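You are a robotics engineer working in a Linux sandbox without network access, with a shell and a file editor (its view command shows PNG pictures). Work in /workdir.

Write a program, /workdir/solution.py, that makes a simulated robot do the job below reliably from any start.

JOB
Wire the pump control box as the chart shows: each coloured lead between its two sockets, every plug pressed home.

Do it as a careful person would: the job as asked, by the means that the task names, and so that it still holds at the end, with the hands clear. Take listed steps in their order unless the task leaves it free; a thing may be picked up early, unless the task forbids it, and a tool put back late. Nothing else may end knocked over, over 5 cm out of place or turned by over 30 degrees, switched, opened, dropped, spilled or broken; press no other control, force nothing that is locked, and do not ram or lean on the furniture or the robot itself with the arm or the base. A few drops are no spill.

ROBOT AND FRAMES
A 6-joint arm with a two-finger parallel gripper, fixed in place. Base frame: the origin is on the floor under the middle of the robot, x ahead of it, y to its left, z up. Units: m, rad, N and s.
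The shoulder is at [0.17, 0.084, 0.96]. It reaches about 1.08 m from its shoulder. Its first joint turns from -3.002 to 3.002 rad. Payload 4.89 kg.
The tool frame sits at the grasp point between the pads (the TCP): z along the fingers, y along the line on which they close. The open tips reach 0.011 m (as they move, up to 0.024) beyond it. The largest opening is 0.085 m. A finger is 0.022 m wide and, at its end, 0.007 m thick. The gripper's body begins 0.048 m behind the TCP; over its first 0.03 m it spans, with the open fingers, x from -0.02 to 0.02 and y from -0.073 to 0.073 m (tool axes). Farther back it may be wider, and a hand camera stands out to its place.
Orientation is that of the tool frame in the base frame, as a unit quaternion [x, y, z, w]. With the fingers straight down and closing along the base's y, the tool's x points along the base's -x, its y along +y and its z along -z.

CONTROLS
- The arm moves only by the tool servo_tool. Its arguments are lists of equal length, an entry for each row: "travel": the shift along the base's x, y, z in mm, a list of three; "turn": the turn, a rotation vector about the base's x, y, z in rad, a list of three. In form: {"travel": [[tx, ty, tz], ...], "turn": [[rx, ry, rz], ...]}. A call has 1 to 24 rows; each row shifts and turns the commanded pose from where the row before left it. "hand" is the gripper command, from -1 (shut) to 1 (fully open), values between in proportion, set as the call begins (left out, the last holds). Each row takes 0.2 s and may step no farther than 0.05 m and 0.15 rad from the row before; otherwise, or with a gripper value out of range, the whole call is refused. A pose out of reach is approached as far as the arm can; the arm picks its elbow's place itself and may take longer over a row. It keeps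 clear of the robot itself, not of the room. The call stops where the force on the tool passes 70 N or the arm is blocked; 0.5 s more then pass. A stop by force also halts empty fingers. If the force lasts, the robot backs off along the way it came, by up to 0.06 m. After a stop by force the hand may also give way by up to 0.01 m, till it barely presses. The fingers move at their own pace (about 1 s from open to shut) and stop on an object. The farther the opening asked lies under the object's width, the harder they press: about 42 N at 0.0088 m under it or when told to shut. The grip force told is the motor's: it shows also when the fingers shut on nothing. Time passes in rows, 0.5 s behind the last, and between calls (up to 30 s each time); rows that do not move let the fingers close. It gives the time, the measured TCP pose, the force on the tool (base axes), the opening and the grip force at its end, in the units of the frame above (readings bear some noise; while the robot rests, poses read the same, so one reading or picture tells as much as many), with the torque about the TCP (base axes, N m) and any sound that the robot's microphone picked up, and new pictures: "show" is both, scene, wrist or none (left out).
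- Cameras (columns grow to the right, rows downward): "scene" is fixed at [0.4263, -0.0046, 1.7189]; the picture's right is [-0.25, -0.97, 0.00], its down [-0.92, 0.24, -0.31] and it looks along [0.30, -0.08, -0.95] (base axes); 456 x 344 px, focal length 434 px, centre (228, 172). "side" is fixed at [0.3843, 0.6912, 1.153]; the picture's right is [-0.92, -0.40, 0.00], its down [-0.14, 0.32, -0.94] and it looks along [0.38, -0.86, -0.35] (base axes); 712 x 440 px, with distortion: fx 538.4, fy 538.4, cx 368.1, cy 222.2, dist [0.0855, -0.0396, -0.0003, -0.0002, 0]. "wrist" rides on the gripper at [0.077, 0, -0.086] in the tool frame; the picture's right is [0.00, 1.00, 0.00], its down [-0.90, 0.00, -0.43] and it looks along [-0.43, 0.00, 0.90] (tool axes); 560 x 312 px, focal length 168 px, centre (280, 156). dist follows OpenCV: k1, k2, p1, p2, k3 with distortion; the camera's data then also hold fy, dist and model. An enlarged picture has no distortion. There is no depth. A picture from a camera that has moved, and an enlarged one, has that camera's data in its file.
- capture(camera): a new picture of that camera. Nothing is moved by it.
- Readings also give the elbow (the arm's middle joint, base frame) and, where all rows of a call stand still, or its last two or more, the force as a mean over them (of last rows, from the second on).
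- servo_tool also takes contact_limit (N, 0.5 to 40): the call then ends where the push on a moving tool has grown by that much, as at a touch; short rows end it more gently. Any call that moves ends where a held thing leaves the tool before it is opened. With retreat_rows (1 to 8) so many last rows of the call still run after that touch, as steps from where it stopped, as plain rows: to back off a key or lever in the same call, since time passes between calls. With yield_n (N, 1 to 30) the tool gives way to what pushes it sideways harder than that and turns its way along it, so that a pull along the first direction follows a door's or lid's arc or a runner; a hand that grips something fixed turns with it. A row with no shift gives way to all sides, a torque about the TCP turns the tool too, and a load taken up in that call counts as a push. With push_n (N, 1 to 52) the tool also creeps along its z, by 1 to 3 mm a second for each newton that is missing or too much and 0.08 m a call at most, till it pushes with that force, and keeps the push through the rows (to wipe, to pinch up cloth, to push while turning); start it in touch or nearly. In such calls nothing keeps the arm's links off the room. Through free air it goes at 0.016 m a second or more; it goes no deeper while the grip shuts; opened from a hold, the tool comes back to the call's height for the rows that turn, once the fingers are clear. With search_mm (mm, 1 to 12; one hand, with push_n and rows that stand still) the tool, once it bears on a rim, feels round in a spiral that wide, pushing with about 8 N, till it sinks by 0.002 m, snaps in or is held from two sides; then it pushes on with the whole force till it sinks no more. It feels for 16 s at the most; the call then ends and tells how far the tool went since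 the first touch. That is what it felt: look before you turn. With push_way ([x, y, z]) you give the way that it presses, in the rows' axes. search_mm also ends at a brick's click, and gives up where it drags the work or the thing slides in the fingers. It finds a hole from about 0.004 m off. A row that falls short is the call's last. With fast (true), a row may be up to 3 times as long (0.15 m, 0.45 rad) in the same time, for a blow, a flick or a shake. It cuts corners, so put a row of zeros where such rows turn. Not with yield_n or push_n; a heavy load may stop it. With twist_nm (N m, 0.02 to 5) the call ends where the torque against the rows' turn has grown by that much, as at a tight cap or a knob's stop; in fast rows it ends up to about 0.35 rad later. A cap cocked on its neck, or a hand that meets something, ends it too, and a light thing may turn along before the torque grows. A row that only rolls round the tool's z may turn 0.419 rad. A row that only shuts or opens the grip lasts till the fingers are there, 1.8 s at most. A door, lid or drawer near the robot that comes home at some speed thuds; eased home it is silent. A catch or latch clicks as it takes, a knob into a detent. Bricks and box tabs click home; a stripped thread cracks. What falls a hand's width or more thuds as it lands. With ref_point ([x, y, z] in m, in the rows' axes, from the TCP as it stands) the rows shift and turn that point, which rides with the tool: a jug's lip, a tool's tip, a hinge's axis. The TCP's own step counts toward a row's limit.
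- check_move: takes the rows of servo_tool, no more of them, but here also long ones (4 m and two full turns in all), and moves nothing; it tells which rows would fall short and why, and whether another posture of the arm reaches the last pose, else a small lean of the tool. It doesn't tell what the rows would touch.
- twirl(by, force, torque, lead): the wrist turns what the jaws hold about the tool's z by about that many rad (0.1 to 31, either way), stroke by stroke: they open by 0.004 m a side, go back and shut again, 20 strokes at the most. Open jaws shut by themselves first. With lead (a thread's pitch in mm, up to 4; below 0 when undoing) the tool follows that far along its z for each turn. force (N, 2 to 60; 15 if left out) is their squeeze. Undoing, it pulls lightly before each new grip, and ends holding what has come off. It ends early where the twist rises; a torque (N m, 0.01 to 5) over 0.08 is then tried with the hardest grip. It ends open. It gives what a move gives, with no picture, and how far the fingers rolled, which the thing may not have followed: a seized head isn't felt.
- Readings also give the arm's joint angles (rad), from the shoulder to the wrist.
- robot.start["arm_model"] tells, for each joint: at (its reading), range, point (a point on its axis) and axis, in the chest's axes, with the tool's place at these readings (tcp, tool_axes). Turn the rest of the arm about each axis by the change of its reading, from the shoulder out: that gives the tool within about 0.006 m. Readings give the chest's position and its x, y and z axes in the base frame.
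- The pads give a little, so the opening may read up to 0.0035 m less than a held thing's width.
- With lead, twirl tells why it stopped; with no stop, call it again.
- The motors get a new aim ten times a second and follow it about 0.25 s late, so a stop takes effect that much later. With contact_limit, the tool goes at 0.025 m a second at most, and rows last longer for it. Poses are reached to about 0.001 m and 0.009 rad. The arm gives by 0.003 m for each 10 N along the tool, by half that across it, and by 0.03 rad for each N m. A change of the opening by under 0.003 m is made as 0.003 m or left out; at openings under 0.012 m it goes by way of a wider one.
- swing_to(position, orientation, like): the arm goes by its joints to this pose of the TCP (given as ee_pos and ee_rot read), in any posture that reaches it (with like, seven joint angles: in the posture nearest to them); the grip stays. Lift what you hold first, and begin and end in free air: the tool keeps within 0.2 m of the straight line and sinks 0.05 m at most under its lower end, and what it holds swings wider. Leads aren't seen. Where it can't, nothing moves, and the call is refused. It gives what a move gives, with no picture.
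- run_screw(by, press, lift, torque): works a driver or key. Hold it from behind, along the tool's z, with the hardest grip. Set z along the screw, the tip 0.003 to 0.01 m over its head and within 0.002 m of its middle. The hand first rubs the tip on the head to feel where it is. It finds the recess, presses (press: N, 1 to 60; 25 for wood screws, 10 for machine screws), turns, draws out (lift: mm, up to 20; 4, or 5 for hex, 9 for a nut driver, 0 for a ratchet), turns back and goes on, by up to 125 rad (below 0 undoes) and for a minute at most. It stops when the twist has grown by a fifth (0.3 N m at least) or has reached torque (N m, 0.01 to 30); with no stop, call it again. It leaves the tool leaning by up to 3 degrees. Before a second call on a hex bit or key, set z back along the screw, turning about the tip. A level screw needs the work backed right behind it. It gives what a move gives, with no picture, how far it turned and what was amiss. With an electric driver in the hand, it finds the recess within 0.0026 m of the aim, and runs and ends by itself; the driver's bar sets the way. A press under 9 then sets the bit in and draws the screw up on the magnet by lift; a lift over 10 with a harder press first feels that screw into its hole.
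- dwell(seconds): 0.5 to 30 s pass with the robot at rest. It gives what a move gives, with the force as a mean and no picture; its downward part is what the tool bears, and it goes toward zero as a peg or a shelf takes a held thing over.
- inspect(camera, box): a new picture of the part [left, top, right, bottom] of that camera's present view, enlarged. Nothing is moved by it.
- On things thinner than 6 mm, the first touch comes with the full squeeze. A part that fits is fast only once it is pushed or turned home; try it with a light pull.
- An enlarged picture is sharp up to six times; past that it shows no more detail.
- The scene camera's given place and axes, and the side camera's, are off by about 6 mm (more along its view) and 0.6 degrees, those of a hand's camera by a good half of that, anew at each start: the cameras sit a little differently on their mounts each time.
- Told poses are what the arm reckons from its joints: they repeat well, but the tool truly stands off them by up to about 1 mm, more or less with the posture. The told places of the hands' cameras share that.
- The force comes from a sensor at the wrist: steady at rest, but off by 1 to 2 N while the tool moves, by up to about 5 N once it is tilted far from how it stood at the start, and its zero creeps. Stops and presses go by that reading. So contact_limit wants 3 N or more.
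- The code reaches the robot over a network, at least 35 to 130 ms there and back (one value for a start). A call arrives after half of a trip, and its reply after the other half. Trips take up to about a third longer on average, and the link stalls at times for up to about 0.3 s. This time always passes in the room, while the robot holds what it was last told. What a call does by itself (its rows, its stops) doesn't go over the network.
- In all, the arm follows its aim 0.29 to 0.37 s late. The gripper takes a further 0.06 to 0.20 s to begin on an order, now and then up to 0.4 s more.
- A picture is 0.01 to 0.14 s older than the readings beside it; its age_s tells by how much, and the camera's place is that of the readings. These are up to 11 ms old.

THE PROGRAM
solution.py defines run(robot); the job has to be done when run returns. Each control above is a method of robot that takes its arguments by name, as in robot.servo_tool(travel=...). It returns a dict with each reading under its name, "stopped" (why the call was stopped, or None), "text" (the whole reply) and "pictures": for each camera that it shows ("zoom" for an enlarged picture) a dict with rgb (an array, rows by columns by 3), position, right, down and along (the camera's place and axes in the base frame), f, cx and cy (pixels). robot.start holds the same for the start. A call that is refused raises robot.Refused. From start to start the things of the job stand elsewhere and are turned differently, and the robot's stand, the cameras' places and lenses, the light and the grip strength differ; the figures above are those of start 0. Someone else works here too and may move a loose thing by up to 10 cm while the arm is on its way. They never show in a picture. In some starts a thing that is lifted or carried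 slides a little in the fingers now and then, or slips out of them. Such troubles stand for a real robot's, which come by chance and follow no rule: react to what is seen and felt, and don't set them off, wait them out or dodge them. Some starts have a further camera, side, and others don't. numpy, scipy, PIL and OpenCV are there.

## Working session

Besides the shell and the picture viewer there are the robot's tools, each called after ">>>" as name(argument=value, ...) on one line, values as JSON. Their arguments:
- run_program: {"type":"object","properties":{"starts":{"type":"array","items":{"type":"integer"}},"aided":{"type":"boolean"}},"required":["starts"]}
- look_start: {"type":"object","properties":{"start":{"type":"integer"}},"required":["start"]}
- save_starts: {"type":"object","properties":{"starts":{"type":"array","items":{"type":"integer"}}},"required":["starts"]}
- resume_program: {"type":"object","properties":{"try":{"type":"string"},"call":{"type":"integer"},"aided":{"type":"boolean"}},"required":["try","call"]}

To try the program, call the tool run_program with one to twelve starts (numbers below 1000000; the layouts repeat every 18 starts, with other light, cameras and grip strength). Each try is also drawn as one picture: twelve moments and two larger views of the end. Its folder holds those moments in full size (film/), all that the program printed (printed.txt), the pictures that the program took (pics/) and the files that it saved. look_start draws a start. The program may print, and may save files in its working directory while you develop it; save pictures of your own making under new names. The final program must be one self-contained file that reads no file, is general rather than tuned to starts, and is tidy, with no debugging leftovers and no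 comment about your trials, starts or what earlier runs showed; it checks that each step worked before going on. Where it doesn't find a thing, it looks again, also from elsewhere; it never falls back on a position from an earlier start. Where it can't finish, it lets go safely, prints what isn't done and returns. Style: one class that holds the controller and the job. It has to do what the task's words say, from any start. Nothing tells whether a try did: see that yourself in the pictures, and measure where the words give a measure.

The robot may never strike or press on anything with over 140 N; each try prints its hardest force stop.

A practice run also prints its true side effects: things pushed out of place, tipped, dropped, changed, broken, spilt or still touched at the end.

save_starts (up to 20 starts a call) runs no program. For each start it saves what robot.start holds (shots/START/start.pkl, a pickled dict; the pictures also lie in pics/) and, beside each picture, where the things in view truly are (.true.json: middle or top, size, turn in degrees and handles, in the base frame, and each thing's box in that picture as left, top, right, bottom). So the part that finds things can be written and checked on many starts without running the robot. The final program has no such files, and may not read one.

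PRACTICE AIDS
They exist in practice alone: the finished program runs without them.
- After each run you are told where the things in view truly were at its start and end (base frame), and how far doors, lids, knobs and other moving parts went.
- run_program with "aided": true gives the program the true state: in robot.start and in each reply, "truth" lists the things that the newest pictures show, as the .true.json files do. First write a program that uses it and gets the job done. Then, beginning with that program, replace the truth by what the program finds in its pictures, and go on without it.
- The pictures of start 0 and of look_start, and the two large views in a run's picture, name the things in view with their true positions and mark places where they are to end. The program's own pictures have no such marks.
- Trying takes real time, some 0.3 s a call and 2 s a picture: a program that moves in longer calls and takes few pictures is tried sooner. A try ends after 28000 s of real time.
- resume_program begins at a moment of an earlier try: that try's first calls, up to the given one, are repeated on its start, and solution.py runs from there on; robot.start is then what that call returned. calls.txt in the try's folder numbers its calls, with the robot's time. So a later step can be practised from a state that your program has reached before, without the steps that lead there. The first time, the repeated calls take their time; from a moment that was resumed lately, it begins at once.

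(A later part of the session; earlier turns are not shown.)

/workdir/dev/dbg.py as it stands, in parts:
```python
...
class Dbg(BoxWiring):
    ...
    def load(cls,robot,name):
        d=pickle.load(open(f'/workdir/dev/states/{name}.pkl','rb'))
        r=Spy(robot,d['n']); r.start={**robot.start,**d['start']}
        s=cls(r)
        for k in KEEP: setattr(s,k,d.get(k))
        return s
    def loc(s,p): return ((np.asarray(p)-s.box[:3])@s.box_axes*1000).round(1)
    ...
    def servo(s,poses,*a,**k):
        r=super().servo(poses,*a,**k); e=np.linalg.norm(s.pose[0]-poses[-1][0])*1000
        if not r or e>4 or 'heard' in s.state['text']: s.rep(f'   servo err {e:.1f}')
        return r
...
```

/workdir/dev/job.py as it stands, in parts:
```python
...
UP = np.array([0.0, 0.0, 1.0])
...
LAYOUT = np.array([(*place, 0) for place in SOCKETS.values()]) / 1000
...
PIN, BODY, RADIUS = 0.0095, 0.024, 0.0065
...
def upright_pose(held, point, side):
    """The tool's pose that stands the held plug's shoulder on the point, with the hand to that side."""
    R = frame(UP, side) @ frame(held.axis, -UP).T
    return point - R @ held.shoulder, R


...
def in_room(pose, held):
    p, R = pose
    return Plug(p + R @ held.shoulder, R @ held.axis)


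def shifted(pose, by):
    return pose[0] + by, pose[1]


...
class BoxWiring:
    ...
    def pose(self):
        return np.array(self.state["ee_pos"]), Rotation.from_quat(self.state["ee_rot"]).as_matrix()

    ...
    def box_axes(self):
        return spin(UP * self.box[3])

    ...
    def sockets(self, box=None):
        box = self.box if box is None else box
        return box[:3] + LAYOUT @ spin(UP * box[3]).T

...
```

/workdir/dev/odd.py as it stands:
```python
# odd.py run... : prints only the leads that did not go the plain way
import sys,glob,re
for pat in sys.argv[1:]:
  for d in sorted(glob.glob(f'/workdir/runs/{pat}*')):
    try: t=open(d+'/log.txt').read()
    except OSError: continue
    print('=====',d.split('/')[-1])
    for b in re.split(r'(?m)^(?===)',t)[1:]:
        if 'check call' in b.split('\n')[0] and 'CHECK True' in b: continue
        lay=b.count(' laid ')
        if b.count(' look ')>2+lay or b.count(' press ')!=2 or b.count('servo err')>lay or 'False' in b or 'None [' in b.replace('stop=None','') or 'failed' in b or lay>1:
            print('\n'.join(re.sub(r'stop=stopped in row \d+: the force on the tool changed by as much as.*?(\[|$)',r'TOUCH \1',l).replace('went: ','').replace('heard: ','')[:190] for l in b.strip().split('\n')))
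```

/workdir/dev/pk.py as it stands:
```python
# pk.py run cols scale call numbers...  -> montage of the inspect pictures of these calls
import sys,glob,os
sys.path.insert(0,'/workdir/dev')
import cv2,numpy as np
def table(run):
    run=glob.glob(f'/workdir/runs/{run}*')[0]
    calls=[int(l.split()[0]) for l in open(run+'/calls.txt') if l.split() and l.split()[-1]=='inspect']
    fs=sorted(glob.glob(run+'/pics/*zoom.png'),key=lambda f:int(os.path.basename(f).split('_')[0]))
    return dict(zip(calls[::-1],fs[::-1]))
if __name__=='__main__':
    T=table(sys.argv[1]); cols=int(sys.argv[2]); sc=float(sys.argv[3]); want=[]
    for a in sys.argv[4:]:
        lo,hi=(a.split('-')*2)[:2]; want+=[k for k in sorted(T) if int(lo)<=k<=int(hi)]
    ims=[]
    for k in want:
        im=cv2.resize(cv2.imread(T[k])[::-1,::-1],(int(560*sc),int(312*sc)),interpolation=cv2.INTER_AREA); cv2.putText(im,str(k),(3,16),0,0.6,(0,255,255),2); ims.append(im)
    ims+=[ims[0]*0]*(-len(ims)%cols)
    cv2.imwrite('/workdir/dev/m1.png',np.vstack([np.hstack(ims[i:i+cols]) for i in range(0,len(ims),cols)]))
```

```bash
cd /workdir; python3 dev/odd.py 017_start10 | cut -c1-170 | head -230; grep -h -A1 "partner" runs/017_start[02]/log.txt | grep -E "MAIN|capacitor B" 
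```

```text
===== 017_start10
== 017_start10_black call 21
#25 look black [ 113. -224.  -36.] (70, 50) ['0.78 (97 -215 -36|0.21 -0.98 0.00)', '0.73 (138 -206 -36|0.21 -0.98 0.00)']
#31  take True [  97. -215.  -36.] 35 12 0.0057 0.0121
#38  partner (array([111.,  66., -48.]), array([-0.68, -0.17,  0.71])) []
  seat motor COM 45 spot [ 60. -60.   0.]
#44  press 76.4 [  58.7 -115.4   -0.1] ['[-0.0008, -0.0009, -0.0087]', 'snap']
#50 look black [ 60. -60.  22.] (22, 13) ['0.59 (8 -143 2|0.15 0.63 0.76)']
#54 look black [ 60. -60.  22.] (62, 45) []
#63 survey brown:0.99,0.96,0.53 red:0.99,0.98,0.42 orange:0.96,0.95,0.58 green:1.00,1.00,0.61 blue:0.99,0.97,0.57 purple:1.00,1.00,0.58 black:0.67,0.44,0.43
#67 look black [  12. -130.    6.] (70, 55) ['0.54 (20 -117 5|-0.47 -0.67 0.58)']
#71 look black [  12. -130.    6.] (38, 26) []
#75 look black [-243. -526.  -36.] (70, 50) []
#79 look black [-244.  144.  -36.] (70, 50) []
#85  take True [   8. -143.    2.] 35 51 0.0057 0.0121
  seat overload OUT 0 spot [ 60. -60.   0.]
#89  press 154.7 [ 54.5 -62.3  -0.1] ['[-0.001, -0.0003, -0.009]', 'snap']
#95  rise True bla:0.4 bla:0.4
DONE black True 162.6
== 017_start10_purple call 274
#278 look purple [-165. -126.  -36.] (70, 50) ['1.00 (-192 -112 -36|-0.10 -0.99 0.00)', '1.00 (-150 -116 -36|-0.10 -0.99 0.00)']
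#283  take True [-192. -112.  -36.] 35 -6 0.0057 0.0121
#288  partner (array([  55.,   -5., -116.]), array([-0.02, -0.24,  0.97])) []
  seat motor MAIN 0 spot [  51. -234.  -42.]
#294  press 563.0 [ -25.1 -116.    -0.1] ['[-0.0009, -0.0002, -0.0086]', 'snap']
#300 look purple [  51. -234.  -20.] (70, 50) ['0.91 (60 -205 -33|-0.10 0.50 0.86)']
#307  take False [  60. -205.  -33.] 35 47 0.0057 0.0248
#311 look purple [  59. -199.  -23.] (70, 50) ['1.00 (64 -203 -34|-0.06 0.68 0.73)']
#316  take True [  64. -203.  -34.] 45 57 0.0057 0.0128
#318    servo err 179.9 t=601.5 at=[  -6.3 -180.2   48.4] F=[-1.3, -1.6, 1.9] T=[0.26, -0.11, 0.11] open=0.0 stop=stopped in row 5: the held thing left the tool; the comm
#318   travel failed [-46.7   0.   49.8] 0.5009872921027392
#320 put down t=605.4 at=[ -55.3 -174.2  104. ] F=[-0.8, -1.3, 1.4] T=[0.21, -0.05, 0.09] open=0.0248 stop=None []
#324 look purple [-27.   0.  12.] (22, 13) []
#328 look purple [-27.   0.  12.] (62, 45) []
#337 survey green:1.00,1.00,0.53 purple:0.70,0.46,0.44
#341 look purple [  80. -168.  -36.] (70, 50) ['0.82 (73 -170 -34|-0.15 0.19 0.97)', '0.75 (71 -166 -20|-0.38 -0.04 0.92)']
#344  take False [  73. -170.  -34.] 35 109 0.0057 0.0248
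#348 look purple [  71. -167.  -22.] (70, 50) ['0.71 (80 -164 -22|0.73 0.37 -0.58)', '0.49 (96 -153 -32|0.04 -0.87 -0.50)', '0.46 (82 -163 -23|-0.53 -0.28 0.80)']
#348 FREE purple motor MAIN
#352 look purple [ -26. -116.   12.] (22, 13) ['0.91 (-26 -116 -0|0.01 -0.01 1.00)']
#357  take True [ -26. -116.   -0.] 35 -1 0.0057 0.0121
#358    servo err 1.9 t=667.3 at=[ -26.1 -114.1   70.4] F=[-1.9, 1.2, -2.9] T=[0.32, -0.03, 0.26] open=0.0121 stop=None ['pop']
#359    servo err 1.8 t=669.9 at=[-149.2  -59.3  226.4] F=[-1.6, -2.3, 1.6] T=[0.31, -0.06, 0.19] open=0.0121 stop=None ['pop']
#362  partner (array([  46.,   -3., -130.]), array([-0.  , -0.23,  0.97])) []
  seat motor MAIN 0 spot [  12. -231.  -42.]
#368  press 703.5 [ -20.9 -113.2    9.1] ['[0.0052, 0.0023, -0.0069]']
#371  press 723.2 [ -32.  -114.6    8.3] ['[-0.0062, 0.001, -0.001]']
#372    servo err 4.1 t=724.2 at=[ -32.8 -112.1   14.1] F=[-1.6, -1.9, 2.4] T=[0.24, -0.02, 0.13] open=0.0121 stop=None []
#374  press 743.1 [ -32.  -118.2    7.8] ['[-0.0058, -0.0017, -0.0005]']
#375    servo err 4.0 t=744.1 at=[ -32.9 -116.5   13.8] F=[-1.3, -2.1, 2.3] T=[0.27, 0.0, 0.17] open=0.0121 stop=None []
#379    servo err 25.9 t=760.0 at=[ -39.5 -180.1  -33.7] F=[-0.7, 2.4, 0.4] T=[-0.03, -0.1, -0.16] open=0.0121 TOUCH ["stopped in row 1: the force on the tool changed by 
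#381 put down t=764.0 at=[ -39.8 -250.     3.6] F=[-0.8, 1.7, -1.5] T=[0.04, -0.08, -0.13] open=0.0248 stop=None []
#381  laid (-40 -180 -36|0.00 -1.00 0.00) 0.0
#385 look purple [ -40. -192.  -36.] (70, 50) ['1.00 (-12 -228 -31|-0.96 -0.16 -0.24)', '1.00 (25 -230 -36|-0.77 0.64 0.00)']
#390  take True [ -12. -228.  -31.] 45 10 0.0057 0.0128
#396  partner (array([   5.,  -54., -133.]), array([-0.22,  0.02,  0.97])) []
  seat motor MAIN -15 spot [ -12. -234.  -42.]
#402  press 824.8 [ -29.7 -114.8    3.3] ['[-0.0043, 0.0015, -0.0054]']
#403    servo err 4.9 t=825.7 at=[ -31.6 -111.4   14.2] F=[-1.3, -2.8, 2.2] T=[0.34, 0.03, 0.28] open=0.0121 stop=None []
#405  press 836.4 [ -27.3 -115.9    2.5] ['[-0.0052, -0.0001, -0.0073]']
#408  press 845.4 [ -26.7 -116.3    3.4] ['[-0.0042, -0.0007, -0.0058]']
#413    servo err 25.7 t=863.2 at=[ -40.4 -180.7  -35.8] F=[-0.8, 1.5, 0.5] T=[-0.04, -0.09, -0.11] open=0.0121 TOUCH ["stopped in row 1: the force on the tool changed by
#415 put down t=867.2 at=[ -40.8 -249.1    3.4] F=[-0.4, 1.9, -1.0] T=[-0.1, -0.03, -0.08] open=0.0248 stop=None []
#415  laid (-40 -180 -36|0.00 -1.00 0.00) 1.0
#419 look purple [ -40. -192.  -36.] (70, 50) ['1.00 (-44 -196 -37|0.03 -0.92 0.38)']
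#424  take True [ -44. -196.  -37.] 35 -45 0.0057 0.0128
#430  partner (array([   3.,  -52., -124.]), array([-0.28,  0.03,  0.96])) []
  seat motor MAIN 0 spot [  30. -240.  -42.]
#436  press 916.0 [ -23.3 -116.3    0.5] ['[-0.0014, -0.0005, -0.0086]']
#439  press 927.3 [ -20.7 -116.3   -0.4] ['[0.0013, -0.001, -0.0098]']
#442  press 947.5 [ -18.5 -115.9   -0.5] ['[0.0066, 0.0, -0.0051]']
#447    servo err 31.6 t=967.1 at=[ -40.3 -180.7  -28.2] F=[-0.6, 2.2, -1.2] T=[-0.02, -0.05, -0.11] open=0.0121 TOUCH ["stopped in row 1: the force on the tool changed b
#449 put down t=970.8 at=[ -40.4 -250.7    9.2] F=[-0.7, 2.1, -1.2] T=[-0.01, -0.04, -0.11] open=0.0248 stop=None []
#449  laid (-40 -180 -36|0.00 -1.00 0.00) 0.0
#453 look purple [ -40. -192.  -36.] (70, 50) ['1.00 (-38 -192 -36|-0.29 -0.85 0.44)']
#458  take True [ -38. -192.  -36.] 35 -69 0.0057 0.0128
#463  partner (array([   5.,  -52., -125.]), array([-0.29,  0.02,  0.96])) []
  seat motor MAIN 0 spot [  72. -228.  -42.]
#469  press 1030.9 [ -28.8 -115.6    2. ] ['[-0.0035, 0.002, -0.0048]']
#470    servo err 4.3 t=1031.8 at=[ -29.5 -113.2   13.9] F=[-1.7, -2.1, 1.6] T=[0.28, -0.08, 0.2] open=0.0121 stop=None []
#472  press 1039.7 [ -25.7 -116.3   -1.1] ['[-0.0031, -0.0005, -0.009]']
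#475  press 1048.8 [ -25.  -116.3   -1.4] ['[-0.0024, -0.0002, -0.006]']
#480    servo err 25.4 t=1068.9 at=[ -39.8 -180.3  -34.2] F=[-1.2, 2.1, -1.2] T=[-0.02, -0.09, -0.16] open=0.0121 TOUCH ["stopped in row 1: the force on the tool changed 
#482 put down t=1072.6 at=[ -39.8 -249.9    2.5] F=[-1.0, 1.9, -1.6] T=[0.06, -0.06, -0.17] open=0.0248 stop=None []
#482  laid (-40 -180 -36|0.00 -1.00 0.00) 0.0
#486 look purple [ -40. -192.  -36.] (70, 50) ['1.00 (-38 -194 -37|-0.35 -0.82 0.45)']
#491  take True [ -38. -194.  -37.] 35 -74 0.0057 0.0128
#497  partner (array([   4.,  -52., -124.]), array([-0.28,  0.03,  0.96])) []
  seat motor MAIN 0 spot [   3. -249.  -42.]
#503  press 1126.8 [ -24.8 -116.4    1.6] ['[-0.0031, 0.0, -0.0083]']
#506  press 1136.9 [ -23.7 -116.3    0.3] ['[-0.0031, 0.0, -0.0078]']
#509  press 1146.0 [ -23.6 -116.3   -0.1] ['[-0.0011, 0.0, -0.0087]']
#514    servo err 25.3 t=1164.5 at=[ -40.3 -180.   -33.8] F=[-0.8, 2.1, -1.2] T=[-0.05, -0.07, -0.13] open=0.0121 TOUCH ["stopped in row 1: the force on the tool changed 
#516 put down t=1168.4 at=[ -40.  -250.1    2.6] F=[-1.3, 2.1, -1.3] T=[0.01, -0.11, -0.2] open=0.0248 stop=None []
#516  laid (-40 -180 -36|0.00 -1.00 0.00) 0.0
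#520 look purple [ -40. -192.  -36.] (70, 50) ['1.00 (-38 -194 -36|-0.36 -0.83 0.43)']
#525  take True [ -38. -194.  -36.] 35 -60 0.0057 0.0128
#531  partner (array([  -0.,  -51., -122.]), array([-0.27,  0.05,  0.96])) []
  seat motor MAIN 0 spot [  21. -258.  -42.]
#537  press 1216.3 [ -18.3 -116.3    1.3] ['[0.0033, -0.0006, -0.0098]']
#540  press 1236.4 [ -20.8 -111.5   -1.9] ['[0.0033, 0.0046, -0.0041]']
#543  press 1257.1 [ -30.9 -116.    -2.5] ['[-0.006, 0.0014, 0.0]']
#548    servo err 32.0 t=1275.0 at=[ -39.6 -179.3  -26.9] F=[-0.9, 2.4, -1.7] T=[0.01, -0.04, -0.13] open=0.0121 TOUCH ["stopped in row 1: the force on the tool changed b
#550 put down t=1278.9 at=[ -39.3 -250.2    9.6] F=[-1.3, 1.9, -1.5] T=[0.02, -0.09, -0.18] open=0.0248 stop=None []
#550  laid (-40 -180 -36|0.00 -1.00 0.00) 0.0
#554 look purple [ -40. -192.  -36.] (70, 50) ['1.00 (-35 -190 -36|-0.25 -0.91 0.34)']
#559  take True [ -35. -190.  -36.] 35 -58 0.0057 0.0124
#564  partner (array([   4.,  -52., -126.]), array([-0.28,  0.06,  0.96])) []
  seat motor MAIN 0 spot [  93. -213.  -42.]
#570  press 1326.3 [ -21.8 -116.4    1.2] ['[-0.0011, 0.0007, -0.011]']
#573  press 1346.7 [ -20.8 -114.8   -1.2] ['[0.0053, 0.0014, -0.0053]']
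#576  press 1367.1 [ -30.9 -118.1   -2.4] ['[-0.0056, -0.0021, -0.001]']
#577    servo err 4.1 t=1368.0 at=[ -32.8 -116.5   14.1] F=[-1.8, -1.7, 1.6] T=[0.24, -0.09, 0.13] open=0.0121 stop=None []
#581    servo err 36.2 t=1384.9 at=[ -39.6 -180.6  -23.9] F=[-1.3, 2.2, -1.5] T=[-0.01, -0.1, -0.19] open=0.0121 TOUCH ["stopped in row 1: the force on the tool changed b
#583 put down t=1388.9 at=[ -39.8 -250.1   13.2] F=[-0.4, 1.9, -1.7] T=[0.06, -0.01, -0.09] open=0.0248 stop=None []
#583  laid (-40 -180 -36|0.00 -1.00 0.00) 0.0
DONE purple False 1388.9
== 017_start10_check call 625
#643 FREE orange capacitor C
#649 CHECK False bla:0.2 bla:0.0 red:1.0 red:-0.0 red:0.8 bro:0.9 bro:0.8 ora:0.5 ora:inf ora:inf blu:1.1 blu:-0.2 blu:0.6 gre:0.6 gre:0.2
== 017_start10_orange call 649
#651   travel failed [-147.2 -104.6  103.6] -1
#653 look orange [-27. -46.  12.] (22, 13) ['0.58 (-76 -30 -24|0.46 -0.84 -0.28)']
#657 look orange [-27. -46.  12.] (62, 45) ['0.76 (-69 -27 -33|0.09 -0.99 0.13)', '0.57 (16 -116 27|-0.94 0.33 -0.10)']
#657 FREE orange motor START
#661 look orange [  16. -116.   12.] (22, 13) ['0.87 (16 -116 0|0.02 0.02 1.00)']
#666  take True [  16. -116.    0.] 35 78 0.0057 0.0124
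#667    servo err 0.7 t=1547.6 at=[  16.3 -115.6   69.8] F=[-0.7, 0.7, -1.1] T=[0.02, -0.09, -0.08] open=0.0121 stop=None ['pop']
#673  partner (array([  8.,  46., -81.]), array([-0.64, -0.22,  0.74])) []
  seat motor START 90 spot [ -27. -117.    0.]
#679  press 1573.4 [  16.  -114.3    1. ] ['[-0.0003, -0.0017, -0.0102]', 'snap']
#685 look orange [ -27. -117.   22.] (22, 13) []
#689 look orange [ -27. -117.   22.] (62, 45) []
#698 survey purple:0.99,0.98,0.49 orange:0.53,0.31
#702 look orange [-72. -41.   6.] (70, 55) ['0.93 (-69 -30 -29|0.04 -1.00 0.05)']
#702 FREE orange motor START
#706 look orange [  16. -116.   12.] (22, 13) ['0.98 (16 -116 0|0.01 -0.00 1.00)']
#712  take True [  16. -116.    0.] 35 86 0.0057 0.0124
#713    servo err 0.4 t=1627.3 at=[  16.6 -115.8   70.3] F=[-0.6, 1.2, -0.6] T=[-0.07, -0.07, -0.07] open=0.0124 stop=None ['pop']
#719  partner (array([  7.,  47., -84.]), array([-0.62, -0.22,  0.76])) []
  seat motor START 75 spot [-27. -48.   0.]
#725  press 1653.9 [  16.5 -115.3    1.1] ['[-0.0002, -0.0012, -0.0081]', 'snap']
#731 look orange [-27. -48.  22.] (22, 13) []
#735 look orange [-27. -48.  22.] (62, 45) ['0.95 (-47 -18 18|-0.21 -0.74 -0.64)']
#735 FREE orange motor START
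#739 look orange [  16. -116.   12.] (22, 13) ['0.86 (16 -116 0|0.02 -0.01 1.00)']
#744  take True [  16. -116.    0.] 35 87 0.0057 0.0128
#745    servo err 0.8 t=1689.5 at=[  16.8 -115.9   70.6] F=[-0.5, 1.8, -1.6] T=[-0.07, -0.05, -0.08] open=0.0128 stop=None ['pop']
#751  partner (array([ 11.,  45., -77.]), array([-0.68, -0.22,  0.7 ])) []
  seat motor START 75 spot [ -9. -57.   0.]
#757  press 1715.8 [  16.4 -115.3    0.1] ['[-0.0001, -0.0013, -0.0082]', 'snap']
#763 look orange [ -9. -57.  22.] (22, 13) ['0.79 (-23 -11 12|-0.61 -0.76 -0.25)']
#763 FREE orange motor START
#767 look orange [  16. -116.   12.] (22, 13) ['0.91 (16 -116 0|0.01 -0.02 1.00)']
#772  take True [  16. -116.    0.] 35 94 0.0057 0.0128
#773    servo err 0.6 t=1743.0 at=[  16.3 -115.8   69.9] F=[-0.8, 2.2, -1.4] T=[-0.14, -0.06, -0.1] open=0.0128 stop=None ['pop']
#779  partner (array([143.,   2.,  -4.]), array([-0.73, -0.12,  0.67])) []
  seat motor START 90 spot [-15. -30.   0.]
#785  press 1771.2 [  16.  -114.5   -1.6] ['[0.0001, -0.0013, -0.0107]', 'snap']
#791 look orange [-15. -30.  22.] (22, 13) []
#795 look orange [-15. -30.  22.] (62, 45) []
#804 survey purple:0.99,0.98,0.53 orange:0.89,0.72,0.51
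#808 look orange [ -61. -141.   -8.] (70, 55) ['0.94 (-60 -124 6|-0.26 -0.96 0.11)']
#814  take True [ -60. -124.    6.] 45 -47 0.0057 0.0124
  seat capacitor C -15 spot [-15. -30.   0.]
#818  press 1832.8 [-23.1 -47.3  -0.5] ['[-0.0002, 0.0, -0.0145]', 'snap']
#824  rise True ora:0.3 ora:0.4
DONE orange True 1841.2
== 017_start10_purple call 824
#828 look purple [ -37. -207.  -36.] (70, 50) ['0.99 (-33 -195 -36|-0.31 -0.95 0.00)']
#833  take True [ -33. -195.  -36.] 35 -18 0.0057 0.0128
#838  partner (array([   8.,  -54., -132.]), array([-0.29,  0.06,  0.96])) []
#842    servo err 0.5 t=1883.7 at=[ -26.3 -116.1   21.5] F=[-1.2, 2.3, -0.7] T=[-0.2, -0.1, -0.09] open=0.0128 stop=None ['pop']
  seat motor MAIN 90 spot [-171.  -57.  -42.]
#844  press 1889.5 [ -25.7 -116.     1.2] ['[0.0006, -0.0013, -0.007]', 'snap']
#850 look purple [-171.  -57.  -20.] (70, 50) ['0.97 (-138 -104 -3|0.94 -0.31 0.13)']
#855  take True [-138. -104.   -3.] 45 63 0.0057 0.0121
  seat capacitor B 0 spot [-171.  -57.  -42.]
#859  press 1922.7 [-23.3  -0.5   0.7] ['[-0.0011, 0.0005, -0.0117]', 'snap']
#865  rise True pur:0.8 pur:0.1
DONE purple True 1930.8
== 017_start10_check call 865
#877 FREE green motor E
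#877 CHECK False bla:0.2 bla:0.4 red:0.8 red:0.7 bro:0.9 bro:0.6 ora:0.8 ora:0.8 blu:1.0 blu:0.5 pur:0.9 pur:0.1 gre:0.4 gre:inf gre:inf
== 017_start10_green call 877
#879   travel failed [-188.2  -57.4  103.6] 0.6245758723668222
#879   travel failed [-172.1  -65.2  125.4] 0.623796646566257
#881 look green [ -68. -116.   12.] (22, 13) ['0.73 (-40 -98 5|0.45 0.74 0.50)', '0.55 (-36 -94 6|-0.76 -0.10 0.64)']
#881 FREE green mains E
#881   travel failed [-166.8   64.4  123.4] -1
#885 look green [-61. 116.  12.] (22, 13) ['1.00 (-61 116 0|-0.01 -0.04 1.00)']
#890  take True [-61. 116.   0.] 35 -90 0.0057 0.0128
#891    servo err 0.4 t=1972.2 at=[-60.7 115.6  70. ] F=[-0.9, 0.3, 0.1] T=[0.02, -0.1, 0.09] open=0.0128 stop=None ['pop']
#895  partner (array([  44.,    7., -205.]), array([ 0.36, -0.29,  0.89])) []
  seat mains E -90 spot [-195.   66.  -42.]
#901  press 2001.7 [-61.6 114.   -0.8] ['[0.0, 0.0009, -0.0102]', 'snap']
#907 look green [-195.   66.  -20.] (70, 50) ['0.99 (-194 49 -36|0.05 -1.00 0.00)']
#909  take False [-194.   49.  -36.] 35 3 0.0057 0.0248
#913 look green [-193.   37.  -36.] (70, 50) ['0.98 (-196 40 -36|0.17 -0.98 0.00)']
#917    servo err 1.4 t=2033.0 at=[-189.8   12.5  -18.5] F=[-0.4, 2.5, -1.4] T=[0.06, 0.06, 0.01] open=0.0248 TOUCH ["stopped in row 1: the force on the tool changed by a
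#918  take True [-196.   40.  -36.] 35 10 0.0057 0.0121
  seat motor E 75 spot [-193.    37.   -35.5]
#922  press 2047.2 [ -67.9 -115.4   -1.6] ['[-0.0002, -0.0009, -0.0073]', 'snap']
#928  rise True gre:0.3 gre:0.3
DONE green True 2058.3
  seat motor MAIN 0 spot [  15. -234.  -42.]
  seat motor MAIN 0 spot [  84. -222.  -42.]
```

```bash
cd /workdir; sed -n 186,198p runs/017_start0/calls.txt | tr '\n' ';'; echo; sed -n 235,245p runs/017_start0/calls.txt | tr '\n' ';'; echo; sed -n 121,128p runs/017_start6/calls.txt | tr '\n' ';'; echo;  sed -n 334,341p runs/017_start6/calls.txt | tr '\n' ';'; echo; python3 - <<'E'
import sys; sys.path.insert(0,'/workdir/dev')
import pk,cv2,numpy as np
ims=[]
for r,ks in (('017_start0',range(35,39)),('017_start6',range(62,66)),('017_start10',range(35,39))):
    T=pk.table(r); ims.append(np.hstack([cv2.resize(cv2.imread(T[k])[::-1,::-1],(420,234),interpolation=cv2.INTER_AREA) if k in T else np.zeros((234,420,3),np.uint8) for k in ks]))
cv2.imwrite('/workdir/dev/m1.png',np.vstack(ims))
E
```

```text
186 314.7 s servo_tool;187 318.2 s dwell;188 320.5 s servo_tool;189 321.5 s servo_tool;190 322.5 s servo_tool;191 340.2 s servo_tool;192 341.1 s servo_tool;193 342.1 s servo_tool;194 349.9 s servo_tool;195 350.9 s servo_tool;196 352.0 s servo_tool;197 356.9 s servo_tool;198 358.6 s servo_tool;
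235 426.8 s servo_tool;236 427.7 s servo_tool;237 428.8 s servo_tool;238 439.8 s servo_tool;239 440.7 s servo_tool;240 441.6 s servo_tool;241 459.3 s servo_tool;242 460.2 s servo_tool;243 461.3 s servo_tool;244 466.2 s servo_tool;245 467.6 s servo_tool;
121 220.8 s servo_tool;122 221.8 s servo_tool;123 222.9 s servo_tool;124 240.5 s servo_tool;125 241.4 s servo_tool;126 242.4 s servo_tool;127 247.8 s servo_tool;128 249.1 s servo_tool;
334 639.5 s servo_tool;335 641.2 s servo_tool;336 642.4 s servo_tool;337 652.0 s servo_tool;338 653.0 s servo_tool;339 653.9 s servo_tool;340 658.3 s servo_tool;341 659.7 s servo_tool;
```

View /workdir/dev/m1.png

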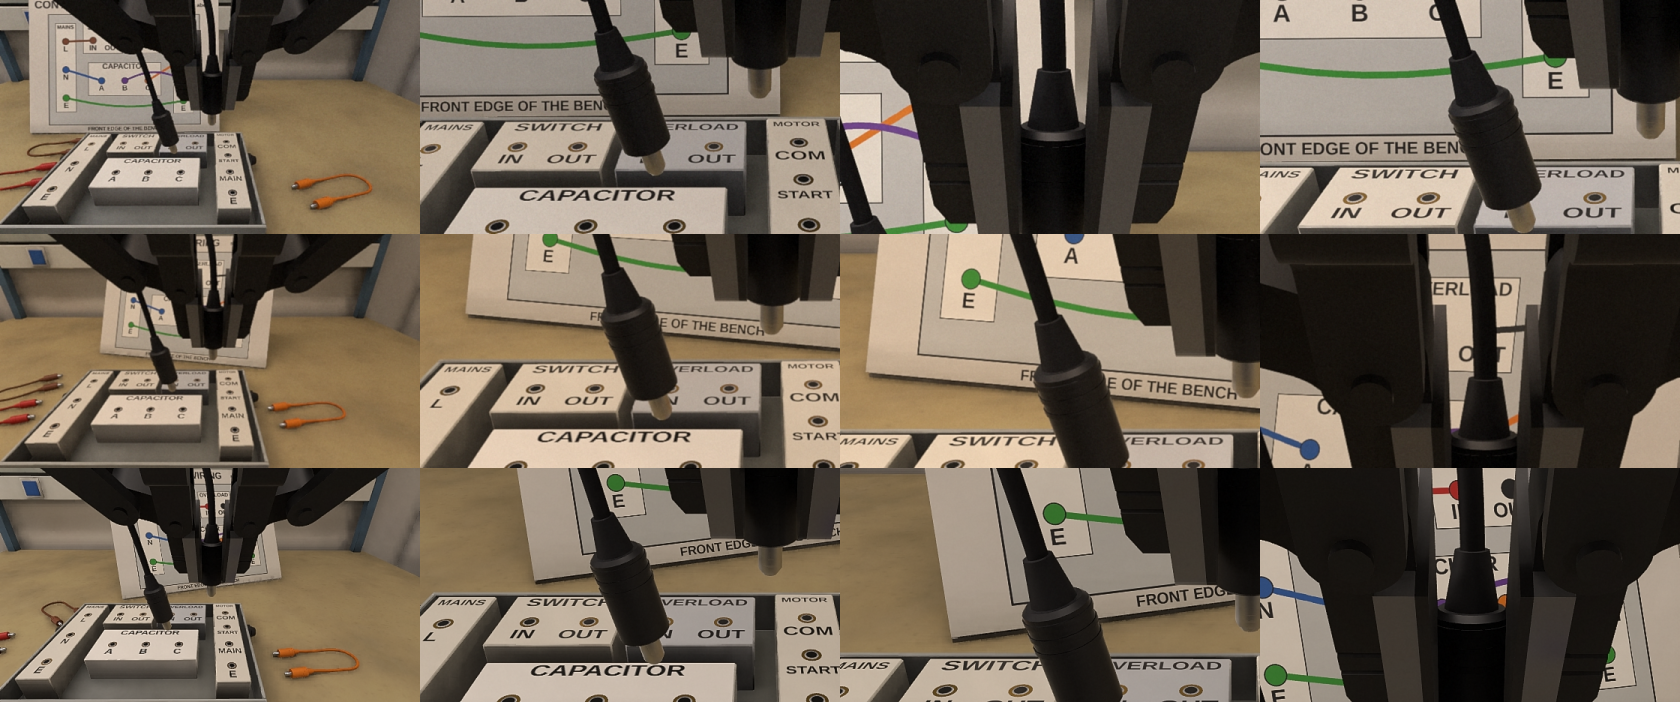

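```bash
cd /workdir; cat > solution.py <<'E'
import sys; sys.path.insert(0,'/workdir/dev')
from dbg import *
def run(robot):
    s=Dbg.load(robot,'017_start0_brown')
    s.held=pickle.load(open('/workdir/runs/017_start0/v185.pkl','rb'))['held']
    def push(f,n=2,**k):
        t=s.state['clock']
        s.state=s.robot.servo_tool(travel=[[0,0,0]]*n,turn=[[0,0,0]]*n,push_n=f,push_way=[0,0,-1],**k)
        z=s.loc(in_room(s.pose,s.held).shoulder)-LAYOUT[0]*1000
        print('   ',f,k,round(s.state['clock']-t,1),z.round(1),s.state['wrist_force'],[x for x in s.state['text'].split('\n') if x.startswith(('the tool','heard','stop'))]); return z[2]
    for off in ((0,0),(1,0),(-1,0),(0,1.5),(2,0),(-2,0),(0,-2.5),(3,0),(-3,0),(0,4),(0,0)):
        print(off)
        over=upright_pose(s.held,s.sockets()[0]+(PIN+0.004)*UP+s.box_axes@np.r_[off,0]/1000,s.front)
        s.servo([over],0.015)
        z=push(7)
        if z<6.5: push(22,3)
        else: push(22,1,search_mm=5)
        s.servo([shifted(s.pose,(over[0]-s.pose[0])*UP+0.002*UP)])
E
```

```text
(no output)
```

>>> resume_program(try="017_start0", call=190)

```text
start 0: the program ran to its end; ended at 423 s after 44 calls; force stops 0; side effects: cb brown lead b is still touched; picture: runs/018_start0/film.png
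truly, at the start (base frame, m): brown lead middle [0.816, 0.166, 0.743]; brown plug middle [0.842, 0.107, 0.746], turned 4.0 degrees; brown plug middle [0.8, 0.104, 0.746], turned 4.0 degrees; red lead middle [0.722, 0.175, 0.743]; red plug middle [0.755, 0.122, 0.746], turned 16.0 degrees; red plug middle [0.715, 0.111, 0.746], turned 16.0 degrees; blue lead middle [0.69, 0.262, 0.743]; blue plug middle [0.695, 0.196, 0.746], turned -14.0 degrees; blue plug middle [0.654, 0.206, 0.746], turned -14.0 degrees; green lead middle [0.593, 0.189, 0.742]; green plug middle [0.58, 0.094, 0.746], turned -20.0 degrees; green plug middle [0.541, 0.109, 0.746], turned -20.0 degrees; black lead middle [0.827, -0.346, 0.743]; black plug middle [0.865, -0.294, 0.746], turned -17.0 degrees; black plug middle [0.825, -0.282, 0.746], turned -17.0 degrees; orange lead middle [0.71, -0.372, 0.743]
truly, at the end (base frame, m): brown lead middle [0.784, 0.017, 0.866]; brown plug middle [0.771, -0.01, 0.803], turned -149.0 degrees; brown plug middle [0.772, 0.046, 0.813], turned -158.0 degrees; red lead middle [0.776, -0.073, 0.854]; red plug middle [0.773, -0.094, 0.794], turned -143.0 degrees; red plug middle [0.773, -0.046, 0.794], turned -157.0 degrees; blue lead middle [0.69, 0.262, 0.743]; blue plug middle [0.695, 0.196, 0.746], turned -14.0 degrees; blue plug middle [0.654, 0.206, 0.746], turned -14.0 degrees; green lead middle [0.593, 0.189, 0.742]; green plug middle [0.58, 0.094, 0.746], turned -20.0 degrees; green plug middle [0.541, 0.109, 0.746], turned -20.0 degrees; black lead middle [0.77, -0.158, 0.853]; black plug middle [0.778, -0.186, 0.794], turned 178.0 degrees; black plug middle [0.772, -0.132, 0.794], turned -160.0 degrees; orange lead middle [0.71, -0.372, 0.743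]
    22 {'search_mm': 5} 4.8 [ 0.7  0.5 -1.6] [-1.4, -1.4, 1.7] ['the tool went since the first touch: [0.0007, 0.0003, -0.0102]', 'heard: snap', 'stopped in row 1: it sank and bears again, or is held from two sides; the commanded pose is now the measured one']
#195    servo err 0.6 t=372.8 at=[ 51.6 116.5  15.9] F=[-1.5, -0.6, -0.3] T=[0.04, -0.2, 0.03] open=0.012 stop=None ['heard: pop']
(0, -2.5)
    7 {} 1.2 [ 0.2 -2.4  7.6] [-1.0, -0.8, 0.0] []
    22 {'search_mm': 5} 4.7 [ 0.8  0.2 -1.8] [-1.2, -0.4, 2.4] ['the tool went since the first touch: [-0.0009, 0.0023, -0.0101]', 'heard: snap', 'stopped in row 1: it sank and bears again, or is held from two sides; the commanded pose is now the measured one']
#199    servo err 0.3 t=380.7 at=[ 51.6 116.3  16.3] F=[-0.9, -1.2, -0.4] T=[0.12, -0.16, 0.07] open=0.012 stop=None ['heard: pop']
(3, 0)
    7 {} 1.1 [ 3.3 -0.1  7.8] [-1.1, -1.3, 0.3] []
    22 {'search_mm': 5} 4.4 [ 1.4  0.2 -1.8] [-0.3, -0.4, 1.4] ['the tool went since the first touch: [-0.003, 0.0004, -0.0098]', 'heard: snap', 'stopped in row 1: it sank and bears again, or is held from two sides; the commanded pose is now the measured one']
#203    servo err 0.7 t=388.0 at=[ 52.6 116.2  15.8] F=[-1.6, -0.5, -0.4] T=[0.04, -0.2, 0.02] open=0.012 stop=None ['heard: pop']
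(-3, 0)
    7 {} 1.1 [-2.3  0.   8.8] [-1.1, -0.8, 0.6] []
    22 {'search_mm': 5} 8.2 [ 2.9  0.5 -1.1] [-1.0, -0.4, 3.0] ['the tool went since the first touch: [0.0023, 0.0005, -0.0104]', 'heard: snap', 'stopped in row 1: it sank and bears again, or is held from two sides; the commanded pose is now the measured one']
#207    servo err 0.6 t=399.1 at=[ 53.7 116.4  17. ] F=[-2.3, -1.0, 0.1] T=[0.09, -0.26, 0.07] open=0.012 stop=None ['heard: pop']
(0, 4)
    7 {} 1.1 [0.9 4.6 8.3] [-0.8, -0.9, 0.7] []
    22 {'search_mm': 5} 11.6 [ 3.1  0.4 -0.5] [-1.0, 0.0, 1.5] ['the tool went since the first touch: [-0.0017, -0.0042, -0.0101]', 'stopped in row 1: it sank and bears again, or is held from two sides; the commanded pose is now the measured one']
(0, 0)
    7 {} 1.1 [0.  0.4 8.7] [-1.0, -1.1, 0.4] []
    22 {'search_mm': 5} 6.1 [ 2.5  0.5 -0.9] [-0.9, -0.5, 3.4] ['the tool went since the first touch: [-0.0003, -0.0001, -0.0095]', 'heard: snap', 'stopped in row 1: it sank and bears again, or is held from two sides; the commanded pose is now the measured one']
#215    servo err 0.5 t=422.9 at=[ 53.7 116.3  17.1] F=[-1.3, -1.2, -0.2] T=[0.11, -0.16, 0.1] open=0.012 stop=None ['heard: pop']
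```

```bash
cd /workdir; cut -c1-230 runs/018_start0/printed.txt | head -24
```

```text
(0, 0)
    7 {} 1.2 [-0.6  0.3  8.8] [-1.4, -0.1, 1.8] []
    22 {'search_mm': 5} 3.9 [ 0.3  0.3 -0.3] [-0.9, -0.5, 2.5] ['the tool went since the first touch: [-0.0013, -0.0001, -0.0087]', 'heard: snap', 'stopped in row 1: it sank and bears again, or is held from two sides; the commande
#175    servo err 0.3 t=329.4 at=[ 51.1 116.2  16.5] F=[-1.7, -1.0, 0.2] T=[0.12, -0.18, 0.05] open=0.012 stop=None ['heard: pop']
(1, 0)
    7 {} 1.1 [ 0.9  0.1 10.7] [-1.2, -1.4, 0.3] []
    22 {'search_mm': 5} 4.5 [ 0.8  0.3 -0.6] [-1.2, -0.9, 3.1] ['the tool went since the first touch: [-0.0015, 0.0001, -0.0082]', 'heard: snap', 'stopped in row 1: it sank and bears again, or is held from two sides; the commanded
#179    servo err 0.9 t=336.9 at=[ 51.7 116.4  15.6] F=[-1.5, -1.2, 0.5] T=[0.13, -0.14, 0.08] open=0.012 stop=None ['heard: pop']
(-1, 0)
    7 {} 1.1 [-0.6  0.5  8.5] [-1.4, -1.4, 1.2] []
    22 {'search_mm': 5} 10.0 [ 0.5  0.6 -1.4] [-1.5, -2.0, 1.4] ['the tool went since the first touch: [-0.0011, 0.0011, -0.0084]', 'heard: snap', 'stopped in row 1: it sank and bears again, or is held from two sides; the commande
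#183    servo err 0.3 t=349.9 at=[ 51.7 116.7  16.8] F=[-1.1, -0.9, 0.8] T=[0.08, -0.06, 0.05] open=0.012 stop=None ['heard: pop']
(0, 1.5)
    7 {} 1.2 [-0.1  1.   8.1] [-0.6, -2.8, 1.6] []
    22 {'search_mm': 5} 4.0 [ 0.5  0.4 -1.3] [-1.6, -1.4, 2.3] ['the tool went since the first touch: [-0.0019, 0.0003, -0.0088]', 'heard: snap', 'stopped in row 1: it sank and bears again, or is held from two sides; the commanded
#187    servo err 0.7 t=356.9 at=[ 51.3 116.8  16.4] F=[-2.0, -0.8, 0.2] T=[0.08, -0.21, 0.05] open=0.012 stop=None ['heard: pop']
(2, 0)
    7 {} 1.1 [2.  0.1 9.3] [-0.6, -0.9, 0.8] []
    22 {'search_mm': 5} 5.2 [ 1.3  0.4 -1.5] [-1.3, -0.5, 1.6] ['the tool went since the first touch: [-0.0021, 0.0001, -0.0084]', 'heard: snap', 'stopped in row 1: it sank and bears again, or is held from two sides; the commanded
#191    servo err 0.5 t=365.1 at=[ 52.5 116.3  16.3] F=[-1.3, -1.1, 0.2] T=[0.12, -0.13, 0.08] open=0.012 stop=None ['heard: pop']
(-2, 0)
    7 {} 1.1 [-1.5 -0.2  7.7] [-1.2, -0.6, 0.3] []
    22 {'search_mm': 5} 4.8 [ 0.7  0.5 -1.6] [-1.4, -1.4, 1.7] ['the tool went since the first touch: [0.0007, 0.0003, -0.0102]', 'heard: snap', 'stopped in row 1: it sank and bears again, or is held from two sides; the commanded 
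#195    servo err 0.6 t=372.8 at=[ 51.6 116.5  15.9] F=[-1.5, -0.6, -0.3] T=[0.04, -0.2, 0.03] open=0.012 stop=None ['heard: pop']
```

```bash
cd /workdir; cat > solution.py <<'E'
import sys; sys.path.insert(0,'/workdir/dev')
from dbg import *
def run(robot):
    s=Dbg.load(robot,'017_start0_brown'); s.rep=lambda t:0
    s.held=pickle.load(open('/workdir/runs/017_start0/v185.pkl','rb'))['held']
    def push(f,n=2,**k):
        t=s.state['clock']
        s.state=s.robot.servo_tool(travel=[[0,0,0]]*n,turn=[[0,0,0]]*n,push_n=f,push_way=[0,0,-1],**k)
        z=s.loc(in_room(s.pose,s.held).shoulder)-LAYOUT[0]*1000
        print('   ',f,k,round(s.state['clock']-t,1),z.round(1),s.state['wrist_force'],s.state.get('mean force'),[x[:30] for x in s.state['text'].split('\n') if x.startswith(('heard','stop'))],end=''); return z[2]
    for off in ((0,0),(1,0),(-1,0),(0,1.5),(2,0),(-2,0),(0,-2.5),(3,0),(-3,0),(0,0)):
        print('\n',off,end='')
        over=upright_pose(s.held,s.sockets()[0]+(PIN+0.002)*UP+s.box_axes@np.r_[off,0]/1000,s.front)
        s.servo([over],0.015)
        z=push(8,8)
        if z<6.5: push(22,8)
        else: push(22,1,search_mm=5)
        s.servo([shifted(s.pose,(over[0]-s.pose[0])*UP+0.004*UP)])
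E
```

```text
(no output)
```

>>> resume_program(try="017_start0", call=190)

```text
start 0: the program ran to its end; ended at 413 s after 40 calls; force stops 0; side effects: cb brown lead b is still touched; picture: runs/019_start0/film.png
truly, at the start (base frame, m): brown lead middle [0.816, 0.166, 0.743]; brown plug middle [0.842, 0.107, 0.746], turned 4.0 degrees; brown plug middle [0.8, 0.104, 0.746], turned 4.0 degrees; red lead middle [0.722, 0.175, 0.743]; red plug middle [0.755, 0.122, 0.746], turned 16.0 degrees; red plug middle [0.715, 0.111, 0.746], turned 16.0 degrees; blue lead middle [0.69, 0.262, 0.743]; blue plug middle [0.695, 0.196, 0.746], turned -14.0 degrees; blue plug middle [0.654, 0.206, 0.746], turned -14.0 degrees; green lead middle [0.593, 0.189, 0.742]; green plug middle [0.58, 0.094, 0.746], turned -20.0 degrees; green plug middle [0.541, 0.109, 0.746], turned -20.0 degrees; black lead middle [0.827, -0.346, 0.743]; black plug middle [0.865, -0.294, 0.746], turned -17.0 degrees; black plug middle [0.825, -0.282, 0.746], turned -17.0 degrees; orange lead middle [0.71, -0.372, 0.743]
truly, at the end (base frame, m): brown lead middle [0.776, 0.023, 0.861]; brown plug middle [0.769, -0.01, 0.803], turned -152.0 degrees; brown plug middle [0.77, 0.046, 0.801], turned -158.0 degrees; red lead middle [0.776, -0.073, 0.854]; red plug middle [0.773, -0.094, 0.794], turned -143.0 degrees; red plug middle [0.773, -0.046, 0.794], turned -157.0 degrees; blue lead middle [0.69, 0.262, 0.743]; blue plug middle [0.695, 0.196, 0.746], turned -14.0 degrees; blue plug middle [0.654, 0.206, 0.746], turned -14.0 degrees; green lead middle [0.593, 0.189, 0.742]; green plug middle [0.58, 0.094, 0.746], turned -20.0 degrees; green plug middle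 [0.541, 0.109, 0.746], turned -20.0 degrees; black lead middle [0.77, -0.158, 0.853]; black plug middle [0.778, -0.186, 0.794], turned 178.0 degrees; black plug middle [0.772, -0.132, 0.794], turned -160.0 degrees; orange lead middle [0.71, -0.372, 0.743]

 (0, 0)    8 {} 2.3 [-0.6  0.5  5.5] [-4.1, -0.7, 6.4] [-2.53, -0.59, 5.2] []    22 {} 2.4 [ 0.   0.4 -0.4] [-3.4, -0.2, 22.6] [-3.93, -0.47, 16.37] ['heard: snap']
 (1, 0)    8 {} 2.3 [0.3 0.2 6.4] [-4.0, 1.6, 7.3] [-2.87, 0.61, 4.69] []    22 {} 2.3 [ 0.2  0.4 -0.4] [-6.3, 2.1, 22.4] [-5.79, 2.02, 16.01] ['heard: snap']
 (-1, 0)    8 {} 2.3 [0.  0.1 6.7] [1.4, 1.1, 5.9] [0.04, 0.34, 3.4] []    22 {'search_mm': 5} 16.9 [-3.4  0.9  3.1] [5.7, -9.3, 9.0] [-0.38, -0.4, 7.98] []
 (0, 1.5)    8 {} 2.4 [-0.2  0.3  7.3] [-2.3, 0.2, 9.3] [-2.14, -0.18, 6.8] []    22 {'search_mm': 5} 4.8 [-1.7  0.2 -0.7] [-1.2, -1.1, -2.8] [-4.09, -0.26, 9.65] ['heard: snap', 'stopped in row 1: it sank and ']
 (2, 0)    8 {} 2.4 [1.8 0.1 7.2] [-2.4, -0.7, 8.7] [-2.05, -0.84, 6.68] []    22 {'search_mm': 5} 5.5 [-0.7  0.2 -2.1] [-0.5, -0.6, 1.2] [-2.59, -0.53, 9.93] ['heard: snap', 'stopped in row 1: it sank and ']
 (-2, 0)    8 {} 2.3 [-1.1  0.8  4.6] [-2.0, -1.1, 7.3] [-1.37, -1.23, 5.09] []    22 {} 2.4 [-0.8  0.4 -2.1] [-1.1, -1.2, 21.0] [-1.85, -0.83, 16.13] ['heard: snap']
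 (0, -2.5)    8 {} 2.3 [-0.7 -2.1  7. ] [-1.6, -1.3, 7.5] [-1.66, -1.25, 5.38] []    22 {'search_mm': 5} 4.1 [-0.7  0.1 -2.2] [0.2, -0.5, 1.9] [-2.37, -0.1, 10.55] ['heard: snap', 'stopped in row 1: it sank and ']
 (3, 0)    8 {} 2.3 [ 3.4 -0.2  7. ] [-3.2, -0.9, 8.7] [-2.73, -1.05, 6.62] []    22 {'search_mm': 5} 5.6 [ 0.   0.2 -2.2] [-0.9, -0.3, 2.7] [-2.49, -0.32, 10.17] ['heard: snap', 'stopped in row 1: it sank and ']
 (-3, 0)    8 {} 2.3 [-1.7 -0.1  6.3] [0.6, -1.6, 7.4] [-0.05, -1.38, 5.54] []    22 {} 2.3 [-1.   0.  -2.1] [-0.8, 1.8, 22.3] [0.21, 1.09, 15.26] ['heard: snap']
 (0, 0)    8 {} 2.3 [-1.5  0.2  4.4] [-1.4, -0.6, 6.0] [-0.99, -0.5, 3.57] []    22 {} 2.3 [-1.1  0.3 -2.4] [-4.1, 0.3, 20.9] [-3.44, 0.01, 16.0] ['heard: snap']
```

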